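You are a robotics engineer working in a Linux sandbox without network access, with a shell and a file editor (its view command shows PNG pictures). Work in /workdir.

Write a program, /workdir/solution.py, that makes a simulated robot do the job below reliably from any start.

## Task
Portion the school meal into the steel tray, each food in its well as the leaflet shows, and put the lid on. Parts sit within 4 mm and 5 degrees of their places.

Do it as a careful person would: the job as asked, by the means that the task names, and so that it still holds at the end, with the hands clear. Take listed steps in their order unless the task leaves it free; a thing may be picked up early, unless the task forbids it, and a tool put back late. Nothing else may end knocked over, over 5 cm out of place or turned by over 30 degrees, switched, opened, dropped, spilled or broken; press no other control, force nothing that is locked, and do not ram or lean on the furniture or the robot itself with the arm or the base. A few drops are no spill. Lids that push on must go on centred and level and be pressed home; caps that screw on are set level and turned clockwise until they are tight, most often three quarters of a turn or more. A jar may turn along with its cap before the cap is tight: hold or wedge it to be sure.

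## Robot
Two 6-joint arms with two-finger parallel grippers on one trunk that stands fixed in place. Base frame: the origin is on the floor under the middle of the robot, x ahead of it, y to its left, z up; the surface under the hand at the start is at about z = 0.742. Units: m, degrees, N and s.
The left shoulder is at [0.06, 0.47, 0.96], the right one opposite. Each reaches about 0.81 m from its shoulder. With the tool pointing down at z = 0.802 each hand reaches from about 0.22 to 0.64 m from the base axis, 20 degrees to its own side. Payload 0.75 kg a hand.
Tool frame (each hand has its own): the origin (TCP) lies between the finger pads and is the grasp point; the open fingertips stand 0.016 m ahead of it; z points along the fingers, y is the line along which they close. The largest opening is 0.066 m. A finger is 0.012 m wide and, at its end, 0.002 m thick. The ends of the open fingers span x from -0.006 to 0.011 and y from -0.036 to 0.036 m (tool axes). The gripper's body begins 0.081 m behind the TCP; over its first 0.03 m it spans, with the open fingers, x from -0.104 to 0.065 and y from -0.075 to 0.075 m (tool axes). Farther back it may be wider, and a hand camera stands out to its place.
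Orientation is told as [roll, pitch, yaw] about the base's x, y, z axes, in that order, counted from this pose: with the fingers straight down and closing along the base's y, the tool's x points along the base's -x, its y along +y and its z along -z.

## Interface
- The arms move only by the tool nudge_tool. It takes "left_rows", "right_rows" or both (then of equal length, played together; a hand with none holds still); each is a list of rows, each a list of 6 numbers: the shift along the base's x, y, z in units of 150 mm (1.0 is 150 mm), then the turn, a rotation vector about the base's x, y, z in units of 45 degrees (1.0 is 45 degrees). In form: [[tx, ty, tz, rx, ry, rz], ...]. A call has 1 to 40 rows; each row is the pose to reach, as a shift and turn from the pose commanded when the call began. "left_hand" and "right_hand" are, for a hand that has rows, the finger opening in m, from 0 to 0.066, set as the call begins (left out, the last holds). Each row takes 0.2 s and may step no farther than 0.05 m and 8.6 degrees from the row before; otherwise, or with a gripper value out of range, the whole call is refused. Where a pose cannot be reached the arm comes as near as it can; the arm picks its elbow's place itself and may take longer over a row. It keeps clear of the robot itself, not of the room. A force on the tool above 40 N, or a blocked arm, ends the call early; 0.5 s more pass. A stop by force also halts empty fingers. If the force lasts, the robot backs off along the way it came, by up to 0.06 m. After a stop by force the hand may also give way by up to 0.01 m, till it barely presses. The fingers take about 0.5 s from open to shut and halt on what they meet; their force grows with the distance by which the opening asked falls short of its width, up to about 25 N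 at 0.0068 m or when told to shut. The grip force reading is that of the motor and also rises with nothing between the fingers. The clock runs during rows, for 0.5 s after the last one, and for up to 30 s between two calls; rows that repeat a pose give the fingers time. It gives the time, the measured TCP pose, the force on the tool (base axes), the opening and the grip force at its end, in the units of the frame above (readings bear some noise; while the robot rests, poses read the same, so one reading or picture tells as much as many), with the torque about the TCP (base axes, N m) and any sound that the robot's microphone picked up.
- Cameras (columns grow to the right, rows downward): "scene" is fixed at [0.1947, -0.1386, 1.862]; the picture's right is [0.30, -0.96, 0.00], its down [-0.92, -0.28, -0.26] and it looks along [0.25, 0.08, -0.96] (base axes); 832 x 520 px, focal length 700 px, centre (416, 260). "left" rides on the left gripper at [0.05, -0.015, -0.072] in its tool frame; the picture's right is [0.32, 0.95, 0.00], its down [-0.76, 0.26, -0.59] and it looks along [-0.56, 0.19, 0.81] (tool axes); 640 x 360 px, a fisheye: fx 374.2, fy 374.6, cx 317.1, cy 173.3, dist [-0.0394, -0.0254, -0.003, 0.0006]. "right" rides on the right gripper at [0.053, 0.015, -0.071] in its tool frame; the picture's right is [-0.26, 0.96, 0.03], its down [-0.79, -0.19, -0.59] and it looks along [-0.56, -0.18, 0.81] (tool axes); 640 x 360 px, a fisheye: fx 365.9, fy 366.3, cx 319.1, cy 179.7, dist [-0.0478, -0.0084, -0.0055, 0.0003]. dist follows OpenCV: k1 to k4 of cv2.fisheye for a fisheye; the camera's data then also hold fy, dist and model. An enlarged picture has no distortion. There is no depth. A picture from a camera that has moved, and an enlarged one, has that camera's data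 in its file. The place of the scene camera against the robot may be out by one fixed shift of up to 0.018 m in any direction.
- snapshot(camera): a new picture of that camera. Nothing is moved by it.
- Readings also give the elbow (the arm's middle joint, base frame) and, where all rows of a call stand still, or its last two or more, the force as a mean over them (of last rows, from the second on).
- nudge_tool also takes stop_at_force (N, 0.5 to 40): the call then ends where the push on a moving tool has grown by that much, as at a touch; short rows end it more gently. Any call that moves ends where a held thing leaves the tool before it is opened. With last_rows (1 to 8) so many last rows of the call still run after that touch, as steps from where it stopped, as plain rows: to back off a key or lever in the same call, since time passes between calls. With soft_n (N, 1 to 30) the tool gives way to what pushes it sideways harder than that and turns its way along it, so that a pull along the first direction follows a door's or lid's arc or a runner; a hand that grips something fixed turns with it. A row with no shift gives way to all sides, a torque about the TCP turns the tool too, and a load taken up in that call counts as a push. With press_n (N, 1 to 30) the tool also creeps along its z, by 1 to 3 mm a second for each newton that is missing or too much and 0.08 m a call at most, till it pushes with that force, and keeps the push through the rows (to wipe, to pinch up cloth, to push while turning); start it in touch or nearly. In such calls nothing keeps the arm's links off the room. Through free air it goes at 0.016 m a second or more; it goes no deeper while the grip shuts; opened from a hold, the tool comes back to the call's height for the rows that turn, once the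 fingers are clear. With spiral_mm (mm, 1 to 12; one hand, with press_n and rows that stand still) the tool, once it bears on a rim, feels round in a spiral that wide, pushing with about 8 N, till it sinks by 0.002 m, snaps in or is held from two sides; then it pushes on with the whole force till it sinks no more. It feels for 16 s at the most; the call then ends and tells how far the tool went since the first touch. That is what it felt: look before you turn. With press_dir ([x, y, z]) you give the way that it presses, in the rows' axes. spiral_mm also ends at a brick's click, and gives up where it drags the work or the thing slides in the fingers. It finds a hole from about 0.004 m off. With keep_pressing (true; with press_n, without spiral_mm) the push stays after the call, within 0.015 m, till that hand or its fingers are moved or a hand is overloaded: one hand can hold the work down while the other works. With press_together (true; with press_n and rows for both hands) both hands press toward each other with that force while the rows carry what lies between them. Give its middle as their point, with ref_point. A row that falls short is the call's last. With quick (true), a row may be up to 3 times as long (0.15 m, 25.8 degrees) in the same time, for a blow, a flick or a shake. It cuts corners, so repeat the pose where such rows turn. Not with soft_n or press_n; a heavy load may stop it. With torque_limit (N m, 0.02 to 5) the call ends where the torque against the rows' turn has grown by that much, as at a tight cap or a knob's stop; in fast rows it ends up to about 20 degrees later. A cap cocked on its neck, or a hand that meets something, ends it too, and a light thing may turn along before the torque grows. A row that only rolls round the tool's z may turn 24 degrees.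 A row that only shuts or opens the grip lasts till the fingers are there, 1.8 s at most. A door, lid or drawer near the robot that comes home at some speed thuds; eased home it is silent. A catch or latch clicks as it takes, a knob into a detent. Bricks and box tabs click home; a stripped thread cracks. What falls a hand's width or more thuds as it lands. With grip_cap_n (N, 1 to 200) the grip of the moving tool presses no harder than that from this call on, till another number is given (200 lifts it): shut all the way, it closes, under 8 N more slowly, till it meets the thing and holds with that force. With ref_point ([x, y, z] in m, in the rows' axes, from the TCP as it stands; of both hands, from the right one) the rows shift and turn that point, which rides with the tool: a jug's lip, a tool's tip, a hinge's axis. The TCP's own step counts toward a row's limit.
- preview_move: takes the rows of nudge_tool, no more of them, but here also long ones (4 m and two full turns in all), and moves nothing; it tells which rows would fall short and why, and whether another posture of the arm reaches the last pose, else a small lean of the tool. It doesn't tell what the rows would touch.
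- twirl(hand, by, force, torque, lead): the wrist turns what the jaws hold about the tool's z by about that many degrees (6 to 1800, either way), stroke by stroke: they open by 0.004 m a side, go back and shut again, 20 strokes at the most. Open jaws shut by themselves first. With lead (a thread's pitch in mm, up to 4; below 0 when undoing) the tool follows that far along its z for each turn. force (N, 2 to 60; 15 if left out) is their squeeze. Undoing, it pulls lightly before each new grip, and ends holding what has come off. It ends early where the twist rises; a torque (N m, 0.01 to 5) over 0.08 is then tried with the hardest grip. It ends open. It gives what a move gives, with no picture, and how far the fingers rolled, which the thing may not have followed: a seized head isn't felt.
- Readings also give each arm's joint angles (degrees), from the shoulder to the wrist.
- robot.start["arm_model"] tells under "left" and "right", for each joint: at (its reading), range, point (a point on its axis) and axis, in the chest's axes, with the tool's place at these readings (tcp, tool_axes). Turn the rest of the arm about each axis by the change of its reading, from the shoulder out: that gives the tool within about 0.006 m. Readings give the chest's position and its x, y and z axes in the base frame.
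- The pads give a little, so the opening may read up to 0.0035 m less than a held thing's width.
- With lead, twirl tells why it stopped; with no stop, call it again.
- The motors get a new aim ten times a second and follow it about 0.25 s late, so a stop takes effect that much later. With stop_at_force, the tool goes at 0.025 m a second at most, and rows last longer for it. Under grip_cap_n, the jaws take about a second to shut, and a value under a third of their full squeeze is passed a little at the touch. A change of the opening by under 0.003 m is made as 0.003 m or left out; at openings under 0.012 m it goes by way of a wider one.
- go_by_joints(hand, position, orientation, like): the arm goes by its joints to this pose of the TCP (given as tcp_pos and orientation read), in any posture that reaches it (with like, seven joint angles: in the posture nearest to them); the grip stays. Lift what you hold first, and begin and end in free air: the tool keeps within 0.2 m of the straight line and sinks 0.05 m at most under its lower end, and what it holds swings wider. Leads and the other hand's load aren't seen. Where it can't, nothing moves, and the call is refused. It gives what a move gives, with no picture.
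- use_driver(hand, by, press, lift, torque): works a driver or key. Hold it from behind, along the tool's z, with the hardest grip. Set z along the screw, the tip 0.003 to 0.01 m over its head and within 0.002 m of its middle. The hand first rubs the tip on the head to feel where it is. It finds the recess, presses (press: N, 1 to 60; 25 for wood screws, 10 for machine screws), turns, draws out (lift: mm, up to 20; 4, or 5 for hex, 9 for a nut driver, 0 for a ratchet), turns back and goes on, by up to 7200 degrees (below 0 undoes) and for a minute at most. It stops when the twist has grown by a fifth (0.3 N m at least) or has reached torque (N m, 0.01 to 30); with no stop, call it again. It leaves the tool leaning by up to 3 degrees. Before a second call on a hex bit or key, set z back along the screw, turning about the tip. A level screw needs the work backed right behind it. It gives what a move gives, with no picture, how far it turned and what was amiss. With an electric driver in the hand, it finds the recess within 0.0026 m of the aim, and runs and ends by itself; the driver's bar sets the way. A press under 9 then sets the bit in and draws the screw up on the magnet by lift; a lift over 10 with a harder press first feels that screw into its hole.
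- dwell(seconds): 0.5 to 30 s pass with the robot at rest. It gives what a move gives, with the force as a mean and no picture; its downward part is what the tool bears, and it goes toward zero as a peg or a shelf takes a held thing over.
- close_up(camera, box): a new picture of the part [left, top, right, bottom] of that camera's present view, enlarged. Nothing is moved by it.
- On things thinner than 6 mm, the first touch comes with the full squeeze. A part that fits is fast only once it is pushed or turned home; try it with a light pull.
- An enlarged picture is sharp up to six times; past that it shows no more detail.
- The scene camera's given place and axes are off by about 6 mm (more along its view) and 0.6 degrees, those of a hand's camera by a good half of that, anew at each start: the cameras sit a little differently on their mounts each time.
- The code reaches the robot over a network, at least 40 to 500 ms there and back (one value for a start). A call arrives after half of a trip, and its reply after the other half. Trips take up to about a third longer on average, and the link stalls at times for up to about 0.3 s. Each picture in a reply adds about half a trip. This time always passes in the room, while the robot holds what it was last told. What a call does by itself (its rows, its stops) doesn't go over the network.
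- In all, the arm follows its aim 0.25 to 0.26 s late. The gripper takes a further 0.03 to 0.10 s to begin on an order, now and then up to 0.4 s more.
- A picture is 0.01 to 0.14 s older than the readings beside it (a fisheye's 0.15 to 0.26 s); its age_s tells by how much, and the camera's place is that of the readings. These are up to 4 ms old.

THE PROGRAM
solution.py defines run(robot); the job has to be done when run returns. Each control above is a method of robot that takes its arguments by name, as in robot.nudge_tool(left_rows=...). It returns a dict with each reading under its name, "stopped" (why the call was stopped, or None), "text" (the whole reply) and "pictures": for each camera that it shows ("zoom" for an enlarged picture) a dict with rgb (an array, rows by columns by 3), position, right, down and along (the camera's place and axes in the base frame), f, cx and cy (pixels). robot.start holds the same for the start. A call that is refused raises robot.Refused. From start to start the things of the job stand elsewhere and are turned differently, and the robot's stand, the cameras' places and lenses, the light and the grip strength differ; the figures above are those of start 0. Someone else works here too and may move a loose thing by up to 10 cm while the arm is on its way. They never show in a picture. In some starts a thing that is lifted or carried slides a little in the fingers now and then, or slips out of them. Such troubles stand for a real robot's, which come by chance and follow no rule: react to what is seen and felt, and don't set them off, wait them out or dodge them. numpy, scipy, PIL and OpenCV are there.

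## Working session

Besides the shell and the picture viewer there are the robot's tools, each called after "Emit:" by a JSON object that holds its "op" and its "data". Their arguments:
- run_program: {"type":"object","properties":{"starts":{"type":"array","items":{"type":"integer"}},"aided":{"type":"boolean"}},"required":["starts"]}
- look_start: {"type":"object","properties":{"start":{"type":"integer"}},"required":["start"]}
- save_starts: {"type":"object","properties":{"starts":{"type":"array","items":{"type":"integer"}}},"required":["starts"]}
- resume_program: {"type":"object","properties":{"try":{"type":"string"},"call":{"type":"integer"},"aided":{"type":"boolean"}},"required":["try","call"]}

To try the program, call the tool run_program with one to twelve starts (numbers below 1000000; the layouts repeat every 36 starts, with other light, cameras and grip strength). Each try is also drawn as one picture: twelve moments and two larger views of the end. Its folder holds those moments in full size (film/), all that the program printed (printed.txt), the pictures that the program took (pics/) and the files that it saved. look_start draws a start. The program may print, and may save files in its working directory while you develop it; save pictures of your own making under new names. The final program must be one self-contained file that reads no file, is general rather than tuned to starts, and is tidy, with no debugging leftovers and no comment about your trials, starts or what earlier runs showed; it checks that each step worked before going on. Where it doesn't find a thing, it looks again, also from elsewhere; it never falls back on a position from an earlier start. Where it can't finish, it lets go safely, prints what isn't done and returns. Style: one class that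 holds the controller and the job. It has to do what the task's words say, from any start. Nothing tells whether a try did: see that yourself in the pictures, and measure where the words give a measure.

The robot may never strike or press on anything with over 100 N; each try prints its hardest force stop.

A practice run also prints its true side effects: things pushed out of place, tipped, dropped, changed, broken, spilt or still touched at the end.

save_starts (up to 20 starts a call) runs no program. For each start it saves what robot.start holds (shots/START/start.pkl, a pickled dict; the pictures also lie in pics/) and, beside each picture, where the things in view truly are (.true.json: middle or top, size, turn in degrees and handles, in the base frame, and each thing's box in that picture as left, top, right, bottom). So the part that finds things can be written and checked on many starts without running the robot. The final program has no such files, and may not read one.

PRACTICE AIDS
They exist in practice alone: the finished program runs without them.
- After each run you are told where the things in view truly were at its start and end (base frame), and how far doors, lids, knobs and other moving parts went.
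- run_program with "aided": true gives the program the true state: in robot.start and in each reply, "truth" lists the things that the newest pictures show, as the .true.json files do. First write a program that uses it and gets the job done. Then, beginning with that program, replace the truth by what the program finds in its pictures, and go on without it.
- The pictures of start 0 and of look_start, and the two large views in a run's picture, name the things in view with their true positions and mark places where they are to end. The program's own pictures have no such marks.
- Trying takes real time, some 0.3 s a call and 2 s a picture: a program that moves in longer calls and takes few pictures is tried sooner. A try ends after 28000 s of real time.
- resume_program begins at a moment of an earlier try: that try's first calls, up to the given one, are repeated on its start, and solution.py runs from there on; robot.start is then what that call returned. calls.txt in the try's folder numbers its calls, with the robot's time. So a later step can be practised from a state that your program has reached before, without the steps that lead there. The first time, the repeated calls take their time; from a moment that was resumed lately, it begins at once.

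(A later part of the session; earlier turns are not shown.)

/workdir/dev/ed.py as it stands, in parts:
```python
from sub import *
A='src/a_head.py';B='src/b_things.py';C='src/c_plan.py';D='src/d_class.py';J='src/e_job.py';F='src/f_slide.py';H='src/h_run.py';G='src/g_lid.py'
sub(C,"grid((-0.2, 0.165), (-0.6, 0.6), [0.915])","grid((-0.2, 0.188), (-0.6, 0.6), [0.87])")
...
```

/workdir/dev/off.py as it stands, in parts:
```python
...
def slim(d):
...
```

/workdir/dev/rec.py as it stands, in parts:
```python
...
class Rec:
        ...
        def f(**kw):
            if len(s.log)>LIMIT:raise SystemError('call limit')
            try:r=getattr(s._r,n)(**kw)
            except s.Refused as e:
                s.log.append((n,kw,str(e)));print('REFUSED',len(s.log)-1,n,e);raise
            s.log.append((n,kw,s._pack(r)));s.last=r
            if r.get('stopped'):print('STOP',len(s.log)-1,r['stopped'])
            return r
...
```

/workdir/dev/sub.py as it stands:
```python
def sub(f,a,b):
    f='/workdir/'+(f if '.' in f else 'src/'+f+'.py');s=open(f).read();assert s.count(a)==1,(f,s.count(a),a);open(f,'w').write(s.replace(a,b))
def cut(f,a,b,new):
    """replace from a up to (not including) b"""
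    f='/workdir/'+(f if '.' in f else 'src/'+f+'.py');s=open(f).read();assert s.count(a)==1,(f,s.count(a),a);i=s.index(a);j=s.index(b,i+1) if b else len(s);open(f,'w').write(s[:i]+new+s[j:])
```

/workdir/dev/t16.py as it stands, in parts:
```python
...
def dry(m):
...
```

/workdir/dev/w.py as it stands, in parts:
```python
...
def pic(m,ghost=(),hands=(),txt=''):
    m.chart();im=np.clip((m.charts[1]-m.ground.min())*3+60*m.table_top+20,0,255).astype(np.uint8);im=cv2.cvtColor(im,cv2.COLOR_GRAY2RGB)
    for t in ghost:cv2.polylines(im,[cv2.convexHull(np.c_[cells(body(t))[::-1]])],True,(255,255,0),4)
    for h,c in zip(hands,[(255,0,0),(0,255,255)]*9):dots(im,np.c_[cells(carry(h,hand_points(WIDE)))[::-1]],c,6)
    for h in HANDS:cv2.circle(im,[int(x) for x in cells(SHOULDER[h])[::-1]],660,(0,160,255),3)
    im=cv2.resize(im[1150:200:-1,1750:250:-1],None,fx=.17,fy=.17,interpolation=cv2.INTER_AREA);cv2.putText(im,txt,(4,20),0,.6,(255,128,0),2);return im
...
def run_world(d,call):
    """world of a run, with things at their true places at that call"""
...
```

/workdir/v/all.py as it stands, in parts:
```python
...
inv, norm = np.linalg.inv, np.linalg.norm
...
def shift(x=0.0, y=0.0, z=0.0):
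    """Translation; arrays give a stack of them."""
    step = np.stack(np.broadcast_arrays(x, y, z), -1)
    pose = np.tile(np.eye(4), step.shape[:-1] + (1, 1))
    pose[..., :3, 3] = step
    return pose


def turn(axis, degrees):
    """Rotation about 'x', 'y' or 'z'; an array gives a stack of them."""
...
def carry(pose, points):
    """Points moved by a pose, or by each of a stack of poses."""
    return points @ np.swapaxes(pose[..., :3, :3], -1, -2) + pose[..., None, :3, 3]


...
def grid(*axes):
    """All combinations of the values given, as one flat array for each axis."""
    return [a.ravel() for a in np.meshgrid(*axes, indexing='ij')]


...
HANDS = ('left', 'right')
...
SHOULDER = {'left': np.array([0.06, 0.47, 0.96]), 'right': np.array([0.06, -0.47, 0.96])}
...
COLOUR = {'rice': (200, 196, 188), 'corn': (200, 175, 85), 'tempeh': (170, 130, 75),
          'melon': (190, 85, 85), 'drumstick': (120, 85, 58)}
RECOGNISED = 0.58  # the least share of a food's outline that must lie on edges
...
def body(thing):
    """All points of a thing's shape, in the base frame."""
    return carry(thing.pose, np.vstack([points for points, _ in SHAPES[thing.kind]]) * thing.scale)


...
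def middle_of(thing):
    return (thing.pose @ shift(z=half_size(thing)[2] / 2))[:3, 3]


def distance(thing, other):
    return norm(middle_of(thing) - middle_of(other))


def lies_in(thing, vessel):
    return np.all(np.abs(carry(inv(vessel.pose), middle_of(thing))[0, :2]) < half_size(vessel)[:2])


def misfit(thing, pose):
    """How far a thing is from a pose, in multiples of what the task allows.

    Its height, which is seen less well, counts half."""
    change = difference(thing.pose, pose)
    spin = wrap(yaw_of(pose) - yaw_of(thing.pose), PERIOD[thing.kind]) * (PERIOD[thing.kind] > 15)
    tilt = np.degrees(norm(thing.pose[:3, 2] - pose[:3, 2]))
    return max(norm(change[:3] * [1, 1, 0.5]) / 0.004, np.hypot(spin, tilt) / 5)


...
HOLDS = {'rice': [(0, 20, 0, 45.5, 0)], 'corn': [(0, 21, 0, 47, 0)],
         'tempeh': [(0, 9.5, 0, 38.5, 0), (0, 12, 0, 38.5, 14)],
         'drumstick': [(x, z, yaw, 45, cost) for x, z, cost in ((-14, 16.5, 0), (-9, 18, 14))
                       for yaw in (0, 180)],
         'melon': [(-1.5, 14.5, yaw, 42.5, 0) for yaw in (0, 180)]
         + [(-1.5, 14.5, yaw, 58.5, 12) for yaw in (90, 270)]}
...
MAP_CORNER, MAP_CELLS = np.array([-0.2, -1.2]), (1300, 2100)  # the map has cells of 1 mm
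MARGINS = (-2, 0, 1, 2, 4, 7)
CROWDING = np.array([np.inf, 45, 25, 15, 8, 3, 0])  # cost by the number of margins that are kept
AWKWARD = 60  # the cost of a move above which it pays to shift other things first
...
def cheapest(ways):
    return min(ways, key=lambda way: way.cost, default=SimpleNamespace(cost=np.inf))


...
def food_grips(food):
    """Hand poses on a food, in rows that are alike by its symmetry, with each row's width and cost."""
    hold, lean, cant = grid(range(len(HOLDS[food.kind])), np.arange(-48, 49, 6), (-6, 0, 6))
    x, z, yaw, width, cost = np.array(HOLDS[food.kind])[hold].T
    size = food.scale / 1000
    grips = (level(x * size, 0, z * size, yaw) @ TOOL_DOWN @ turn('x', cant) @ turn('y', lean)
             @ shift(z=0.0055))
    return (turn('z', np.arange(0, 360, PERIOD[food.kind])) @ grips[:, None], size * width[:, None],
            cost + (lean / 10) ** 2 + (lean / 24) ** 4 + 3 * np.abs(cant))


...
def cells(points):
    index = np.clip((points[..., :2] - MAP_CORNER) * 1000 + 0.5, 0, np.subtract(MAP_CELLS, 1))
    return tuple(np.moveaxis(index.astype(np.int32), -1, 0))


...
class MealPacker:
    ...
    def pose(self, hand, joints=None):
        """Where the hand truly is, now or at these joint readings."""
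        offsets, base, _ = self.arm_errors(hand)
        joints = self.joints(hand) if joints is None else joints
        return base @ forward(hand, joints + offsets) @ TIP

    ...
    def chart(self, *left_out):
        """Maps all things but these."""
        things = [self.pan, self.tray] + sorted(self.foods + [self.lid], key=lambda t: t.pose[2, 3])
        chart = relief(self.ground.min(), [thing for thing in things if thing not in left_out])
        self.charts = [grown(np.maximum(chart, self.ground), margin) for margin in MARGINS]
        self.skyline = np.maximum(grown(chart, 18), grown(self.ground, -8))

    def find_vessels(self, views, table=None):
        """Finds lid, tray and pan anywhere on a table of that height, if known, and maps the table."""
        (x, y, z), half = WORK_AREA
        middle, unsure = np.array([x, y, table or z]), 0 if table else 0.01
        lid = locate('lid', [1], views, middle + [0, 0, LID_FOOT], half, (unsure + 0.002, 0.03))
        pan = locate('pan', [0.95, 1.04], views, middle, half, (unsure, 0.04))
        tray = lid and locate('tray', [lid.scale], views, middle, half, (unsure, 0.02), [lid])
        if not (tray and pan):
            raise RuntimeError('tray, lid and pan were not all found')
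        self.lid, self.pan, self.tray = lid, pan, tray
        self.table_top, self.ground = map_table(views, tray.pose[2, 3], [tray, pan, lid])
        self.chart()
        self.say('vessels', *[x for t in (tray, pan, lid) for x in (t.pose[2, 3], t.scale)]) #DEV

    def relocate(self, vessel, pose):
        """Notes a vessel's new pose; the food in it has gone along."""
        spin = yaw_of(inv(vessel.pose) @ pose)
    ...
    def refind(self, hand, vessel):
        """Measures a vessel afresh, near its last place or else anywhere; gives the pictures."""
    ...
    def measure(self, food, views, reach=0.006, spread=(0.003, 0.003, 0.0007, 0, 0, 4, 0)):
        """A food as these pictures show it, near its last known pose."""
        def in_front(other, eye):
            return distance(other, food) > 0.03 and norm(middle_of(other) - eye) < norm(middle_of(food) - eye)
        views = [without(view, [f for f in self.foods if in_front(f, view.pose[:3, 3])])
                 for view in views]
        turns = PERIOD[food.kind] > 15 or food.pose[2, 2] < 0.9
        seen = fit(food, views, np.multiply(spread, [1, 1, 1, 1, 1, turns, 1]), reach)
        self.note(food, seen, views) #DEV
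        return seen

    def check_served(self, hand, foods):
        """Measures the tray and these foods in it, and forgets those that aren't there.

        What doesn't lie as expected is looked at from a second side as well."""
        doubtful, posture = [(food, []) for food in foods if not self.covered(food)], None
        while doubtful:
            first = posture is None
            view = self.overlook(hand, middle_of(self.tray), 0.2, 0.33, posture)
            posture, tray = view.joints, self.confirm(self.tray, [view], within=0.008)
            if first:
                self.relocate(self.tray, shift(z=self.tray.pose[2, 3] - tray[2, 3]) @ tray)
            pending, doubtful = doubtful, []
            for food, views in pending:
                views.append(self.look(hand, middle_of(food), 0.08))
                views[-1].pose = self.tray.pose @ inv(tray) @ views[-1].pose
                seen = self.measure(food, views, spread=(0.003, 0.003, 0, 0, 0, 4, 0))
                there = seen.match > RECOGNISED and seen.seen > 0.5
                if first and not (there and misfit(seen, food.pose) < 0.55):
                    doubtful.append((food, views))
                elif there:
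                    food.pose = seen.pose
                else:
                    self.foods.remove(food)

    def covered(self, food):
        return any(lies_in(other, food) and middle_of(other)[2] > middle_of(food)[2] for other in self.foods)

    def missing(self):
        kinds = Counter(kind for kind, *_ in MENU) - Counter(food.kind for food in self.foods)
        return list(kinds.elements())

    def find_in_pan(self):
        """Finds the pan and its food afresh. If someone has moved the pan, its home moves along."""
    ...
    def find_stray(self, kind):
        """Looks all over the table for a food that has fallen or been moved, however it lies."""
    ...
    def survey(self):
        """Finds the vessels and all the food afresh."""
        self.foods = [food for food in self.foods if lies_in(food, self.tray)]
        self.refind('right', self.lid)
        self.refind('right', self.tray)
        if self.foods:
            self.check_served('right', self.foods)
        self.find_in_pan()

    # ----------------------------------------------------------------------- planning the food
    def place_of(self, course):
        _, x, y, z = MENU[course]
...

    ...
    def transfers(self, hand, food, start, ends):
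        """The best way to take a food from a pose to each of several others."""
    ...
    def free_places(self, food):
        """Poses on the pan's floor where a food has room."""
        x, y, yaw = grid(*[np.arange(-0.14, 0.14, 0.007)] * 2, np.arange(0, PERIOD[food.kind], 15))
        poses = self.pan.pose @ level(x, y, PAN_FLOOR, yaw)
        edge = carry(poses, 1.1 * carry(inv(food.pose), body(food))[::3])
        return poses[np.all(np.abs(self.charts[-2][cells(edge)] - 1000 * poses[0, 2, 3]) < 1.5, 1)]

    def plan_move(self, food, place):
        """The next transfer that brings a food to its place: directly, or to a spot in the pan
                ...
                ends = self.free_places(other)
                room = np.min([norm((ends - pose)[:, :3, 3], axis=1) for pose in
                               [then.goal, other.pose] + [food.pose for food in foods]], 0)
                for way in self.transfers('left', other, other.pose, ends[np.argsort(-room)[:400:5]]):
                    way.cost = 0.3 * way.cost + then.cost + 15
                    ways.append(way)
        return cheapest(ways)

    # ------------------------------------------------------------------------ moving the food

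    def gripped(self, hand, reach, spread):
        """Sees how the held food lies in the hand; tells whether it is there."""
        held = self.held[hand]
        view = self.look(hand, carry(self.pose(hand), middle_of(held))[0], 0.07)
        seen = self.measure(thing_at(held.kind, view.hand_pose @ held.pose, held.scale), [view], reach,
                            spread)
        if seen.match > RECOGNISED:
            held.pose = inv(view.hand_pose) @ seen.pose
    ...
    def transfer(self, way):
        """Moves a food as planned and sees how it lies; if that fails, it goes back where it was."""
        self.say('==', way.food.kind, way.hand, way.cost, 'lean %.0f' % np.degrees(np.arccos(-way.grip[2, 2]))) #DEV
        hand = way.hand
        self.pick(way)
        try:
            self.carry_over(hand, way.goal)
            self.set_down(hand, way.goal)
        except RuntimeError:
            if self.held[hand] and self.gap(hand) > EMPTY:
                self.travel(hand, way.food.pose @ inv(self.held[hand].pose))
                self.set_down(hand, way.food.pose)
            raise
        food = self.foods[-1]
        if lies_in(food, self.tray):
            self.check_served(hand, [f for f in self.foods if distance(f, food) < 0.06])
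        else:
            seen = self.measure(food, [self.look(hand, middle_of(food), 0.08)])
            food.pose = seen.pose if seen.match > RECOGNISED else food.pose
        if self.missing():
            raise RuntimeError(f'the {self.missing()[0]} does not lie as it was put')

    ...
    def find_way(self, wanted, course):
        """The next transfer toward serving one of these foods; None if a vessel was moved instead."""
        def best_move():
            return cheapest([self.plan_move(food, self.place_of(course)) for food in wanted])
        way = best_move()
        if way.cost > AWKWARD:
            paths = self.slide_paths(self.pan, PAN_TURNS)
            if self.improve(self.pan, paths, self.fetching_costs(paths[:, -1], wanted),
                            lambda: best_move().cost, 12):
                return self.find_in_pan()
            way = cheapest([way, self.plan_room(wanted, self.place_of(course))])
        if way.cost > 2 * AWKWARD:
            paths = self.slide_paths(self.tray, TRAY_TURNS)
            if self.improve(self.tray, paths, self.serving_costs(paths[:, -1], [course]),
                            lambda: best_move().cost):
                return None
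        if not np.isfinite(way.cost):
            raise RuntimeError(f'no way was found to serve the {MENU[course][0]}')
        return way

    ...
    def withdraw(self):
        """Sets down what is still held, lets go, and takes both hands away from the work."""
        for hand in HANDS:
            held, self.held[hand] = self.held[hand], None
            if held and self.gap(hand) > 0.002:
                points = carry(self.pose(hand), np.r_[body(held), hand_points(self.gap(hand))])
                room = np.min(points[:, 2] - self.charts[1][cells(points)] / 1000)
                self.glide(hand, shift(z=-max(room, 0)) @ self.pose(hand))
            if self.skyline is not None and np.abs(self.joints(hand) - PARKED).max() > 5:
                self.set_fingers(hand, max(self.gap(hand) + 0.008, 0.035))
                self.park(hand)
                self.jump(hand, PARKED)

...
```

View /workdir/v/a.png

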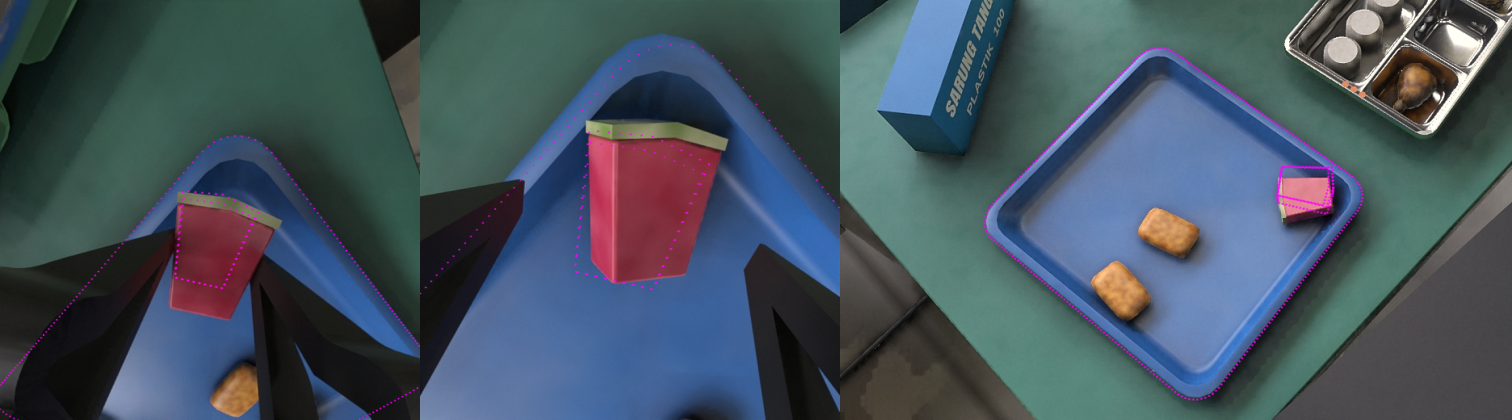

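```bash
cd /workdir/dev; cat > e_.py <<'E'
from sub import *
sub('e_job',"""        edge = carry(poses, 1.1 * carry(inv(food.pose), body(food))[::3])
""","""        points = carry(inv(food.pose), body(food)).astype(np.float32)
        edge = carry(poses, 1.1 * points[cv2.convexHull(points[:, :2], returnPoints=False).ravel()])
""")
sub('e_job',"""            food.pose = seen.pose if seen.match > RECOGNISED else food.pose
""","""            food.pose = seen.pose
            if seen.match < RECOGNISED:
                self.foods.remove(food)
""")
sub('c_plan',"""MARGINS = (-2, 0, 1, 2, 4, 7)
CROWDING = np.array([np.inf, 45,""","""MARGINS = (-5, -2, 0, 1, 2, 4, 7)
CROWDING = np.array([np.inf, 140, 45,""")
sub('h_run',"self.charts[1][cells(points)]","self.charts[MARGINS.index(0)][cells(points)]")
sub('c_plan',"""    hold, lean, cant = grid(range(len(HOLDS[food.kind])), np.arange(-48, 49, 6), (-6, 0, 6))
""","""    leans = np.arange(-108, 109, 6) if fallen(food) else np.arange(-48, 49, 6)
    hold, lean, cant = grid(range(len(HOLDS[food.kind])), leans, (-6, 0, 6))
""")
sub('c_plan',"cost + (lean / 10) ** 2 + (lean / 24) ** 4 + 3 * np.abs(cant))","cost + np.minimum((lean / 10) ** 2 + (lean / 24) ** 4, 45) + 3 * np.abs(cant))")
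sub('b_things',"def misfit(","""def fallen(food):
    return food.pose[2, 2] < 0.9


def misfit(""")
sub('e_job',"PERIOD[food.kind] > 15 or food.pose[2, 2] < 0.9","PERIOD[food.kind] > 15 or fallen(food)")
cut('e_job',"    def covered(","    def missing(","""    def covered(self, food):
        return any(distance(other, food) < 0.05 and body(other)[:, 2].min() > middle_of(food)[2]
                   for other in self.foods)

""")
sub('e_job',"""        self.chart()
        for kind in self.missing():
            self.foods.append(self.find_stray(kind))
            self.chart()
""","""        self.find_strays()

    def find_strays(self):
        self.chart()
        for kind in self.missing():
            self.foods.append(self.find_stray(kind))
            self.chart()
""")
sub('e_job',"""        self.foods = [food for food in self.foods if lies_in(food, self.tray)]
        self.refind('right', self.lid)
        self.refind('right', self.tray)
        if self.foods:
            self.check_served('right', self.foods)
        self.find_in_pan()
""","""        served = [food for food in self.foods if lies_in(food, self.tray)]
        self.foods = list(served)
        self.refind('right', self.lid)
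        self.refind('right', self.tray)
        self.find_in_pan()
        self.check_served('right', served)
        self.find_strays()
""")
sub('e_job',"""    # ------------------------------------------------------------------------ moving the food
""",'''    def plan_turning(self, food, place):
        """The transfer that lays a fallen food in the pan so that it can be set upright from there."""
        self.chart(food)
        start, free = food.pose, self.free_places(food)
        lying = shift(*-middle_of(food)[:2], -body(food)[:, 2].min()) @ start
        spots = free[np.argsort(norm(free[:, :3, 3] - SHOULDER['left'], axis=1))[::len(free) // 5 + 1]]
        ends = (spots[:, None] @ turn('z', np.arange(0, 360, 60)) @ lying).reshape(-1, 4, 4)
        ways = list(map(cheapest, zip(*[self.transfers(hand, food, start, ends) for hand in HANDS])))
        for way in ways:
            food.pose = way.goal
            way.cost += self.plan_move(food, place).cost if np.isfinite(way.cost) else 0
        food.pose = start
        return cheapest(ways)

    # ------------------------------------------------------------------------ moving the food
''')
sub('h_run',"""        way = best_move()
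        if way.cost > AWKWARD:
""","""        way = best_move()
        if way.cost > 2 * AWKWARD and fallen(wanted[0]):
            way = cheapest([way, self.plan_turning(wanted[0], self.place_of(course))])
            if np.isfinite(way.cost):
                return way
        if way.cost > AWKWARD:
""")
sub('dev/w.py',"m.charts[1]","m.charts[2]")
E
python e_.py; cat > t72.py <<'E'
"""dry-run the recovery from a logged stray: run call"""
from t16 import *
for a in sys.argv[1:]:
    d,c=a.split(':');d='runs/'+d.replace('_','_start');c=int(c);m=run_world(d,c)
    s=[SimpleNamespace(**b) for k,a,b in slim(d)['extra'] if k==c and b['kind'] in COLOUR][-1]
    min((f for f in m.foods if f.kind==s.kind),key=lambda f:distance(f,s)).pose=s.pose
    t0=time.time();print(a,*dry(m),'%.0fs'%(time.time()-t0),flush=True)
E
(python t72.py 038_216:218 038_217:547 & python t72.py 038_251:137; wait)
```

```text
Traceback (most recent call last):
  File "/workdir/dev/t72.py", line 7, in <module>
    t0=time.time();print(a,*dry(m),'%.0fs'%(time.time()-t0),flush=True)
                            ~~~^^^
  File "/workdir/dev/t16.py", line 12, in dry
    m.portion();m.return_pan()
    ~~~~~~~~~^^
  File "/workdir/v/all.py", line 1863, in portion
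    self.serve(course)
    ~~~~~~~~~~^^^^^^^^
  File "/workdir/v/all.py", line 1823, in serve
    way = self.find_way(wanted, course)
  File "/workdir/v/all.py", line 1837, in find_way
    way = best_move()
  File "/workdir/v/all.py", line 1836, in best_move
    return cheapest([self.plan_move(food, self.place_of(course)) for food in wanted])
                     ~~~~~~~~~~~~~~^^^^^^^^^^^^^^^^^^^^^^^^^^^^^
  File "/workdir/v/all.py", line 1313, in plan_move
    free = self.free_places(food)
  File "/workdir/v/all.py", line 1305, in free_places
    edge = carry(poses, 1.1 * points[cv2.convexHull(points[:, :2], returnPoints=False).ravel()])
                                     ~~~~~~~~~~~~~~^^^^^^^^^^^^^^^^^^^^^^^^^^^^^^^^^^^
cv2.error: OpenCV(4.12.0) /io/opencv/modules/imgproc/src/convhull.cpp:143: error: (-215:Assertion failed) total >= 0 && (depth == CV_32F || depth == CV_32S) in function 'convexHull'

Traceback (most recent call last):
  File "/workdir/dev/t72.py", line 7, in <module>
    t0=time.time();print(a,*dry(m),'%.0fs'%(time.time()-t0),flush=True)
                            ~~~^^^
  File "/workdir/dev/t16.py", line 12, in dry
    m.portion();m.return_pan()
    ~~~~~~~~~^^
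  File "/workdir/v/all.py", line 1863, in portion
    self.serve(course)
    ~~~~~~~~~~^^^^^^^^
  File "/workdir/v/all.py", line 1823, in serve
    way = self.find_way(wanted, course)
  File "/workdir/v/all.py", line 1837, in find_way
    way = best_move()
  File "/workdir/v/all.py", line 1836, in best_move
    return cheapest([self.plan_move(food, self.place_of(course)) for food in wanted])
                     ~~~~~~~~~~~~~~^^^^^^^^^^^^^^^^^^^^^^^^^^^^^
  File "/workdir/v/all.py", line 1313, in plan_move
    free = self.free_places(food)
  File "/workdir/v/all.py", line 1305, in free_places
    edge = carry(poses, 1.1 * points[cv2.convexHull(points[:, :2], returnPoints=False).ravel()])
                                     ~~~~~~~~~~~~~~^^^^^^^^^^^^^^^^^^^^^^^^^^^^^^^^^^^
cv2.error: OpenCV(4.12.0) /io/opencv/modules/imgproc/src/convhull.cpp:143: error: (-215:Assertion failed) total >= 0 && (depth == CV_32F || depth == CV_32S) in function 'convexHull'
```

```bash
cd /workdir; wc -l src/*.py; grep -n "convexHull" src/*.py
```

```text
   172 src/a_head.py
   366 src/b_things.py
   211 src/c_plan.py
   370 src/d_class.py
   324 src/e_job.py
   137 src/f_slide.py
   214 src/g_lid.py
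   128 src/h_run.py
  1922 total
src/a_head.py:171:    cv2.fillConvexPoly(view.mask, cv2.convexHull(pixels), 0)
src/b_things.py:161:        cv2.fillConvexPoly(inside, cv2.convexHull((16 * corners).astype(np.int32)), 1, shift=4)
src/b_things.py:179:        loop = cv2.convexHull(pixels, returnPoints=False).ravel()
src/c_plan.py:156:    cv2.fillConvexPoly(chart, cv2.convexHull(np.c_[cells(points)[::-1]]), value)
src/c_plan.py:206:    cv2.fillConvexPoly(top, cv2.convexHull(cv2.findNonZero(bare.astype(np.uint8))), 1)
src/e_job.py:186:        edge = carry(poses, 1.1 * points[cv2.convexHull(points[:, :2], returnPoints=False).ravel()])
```

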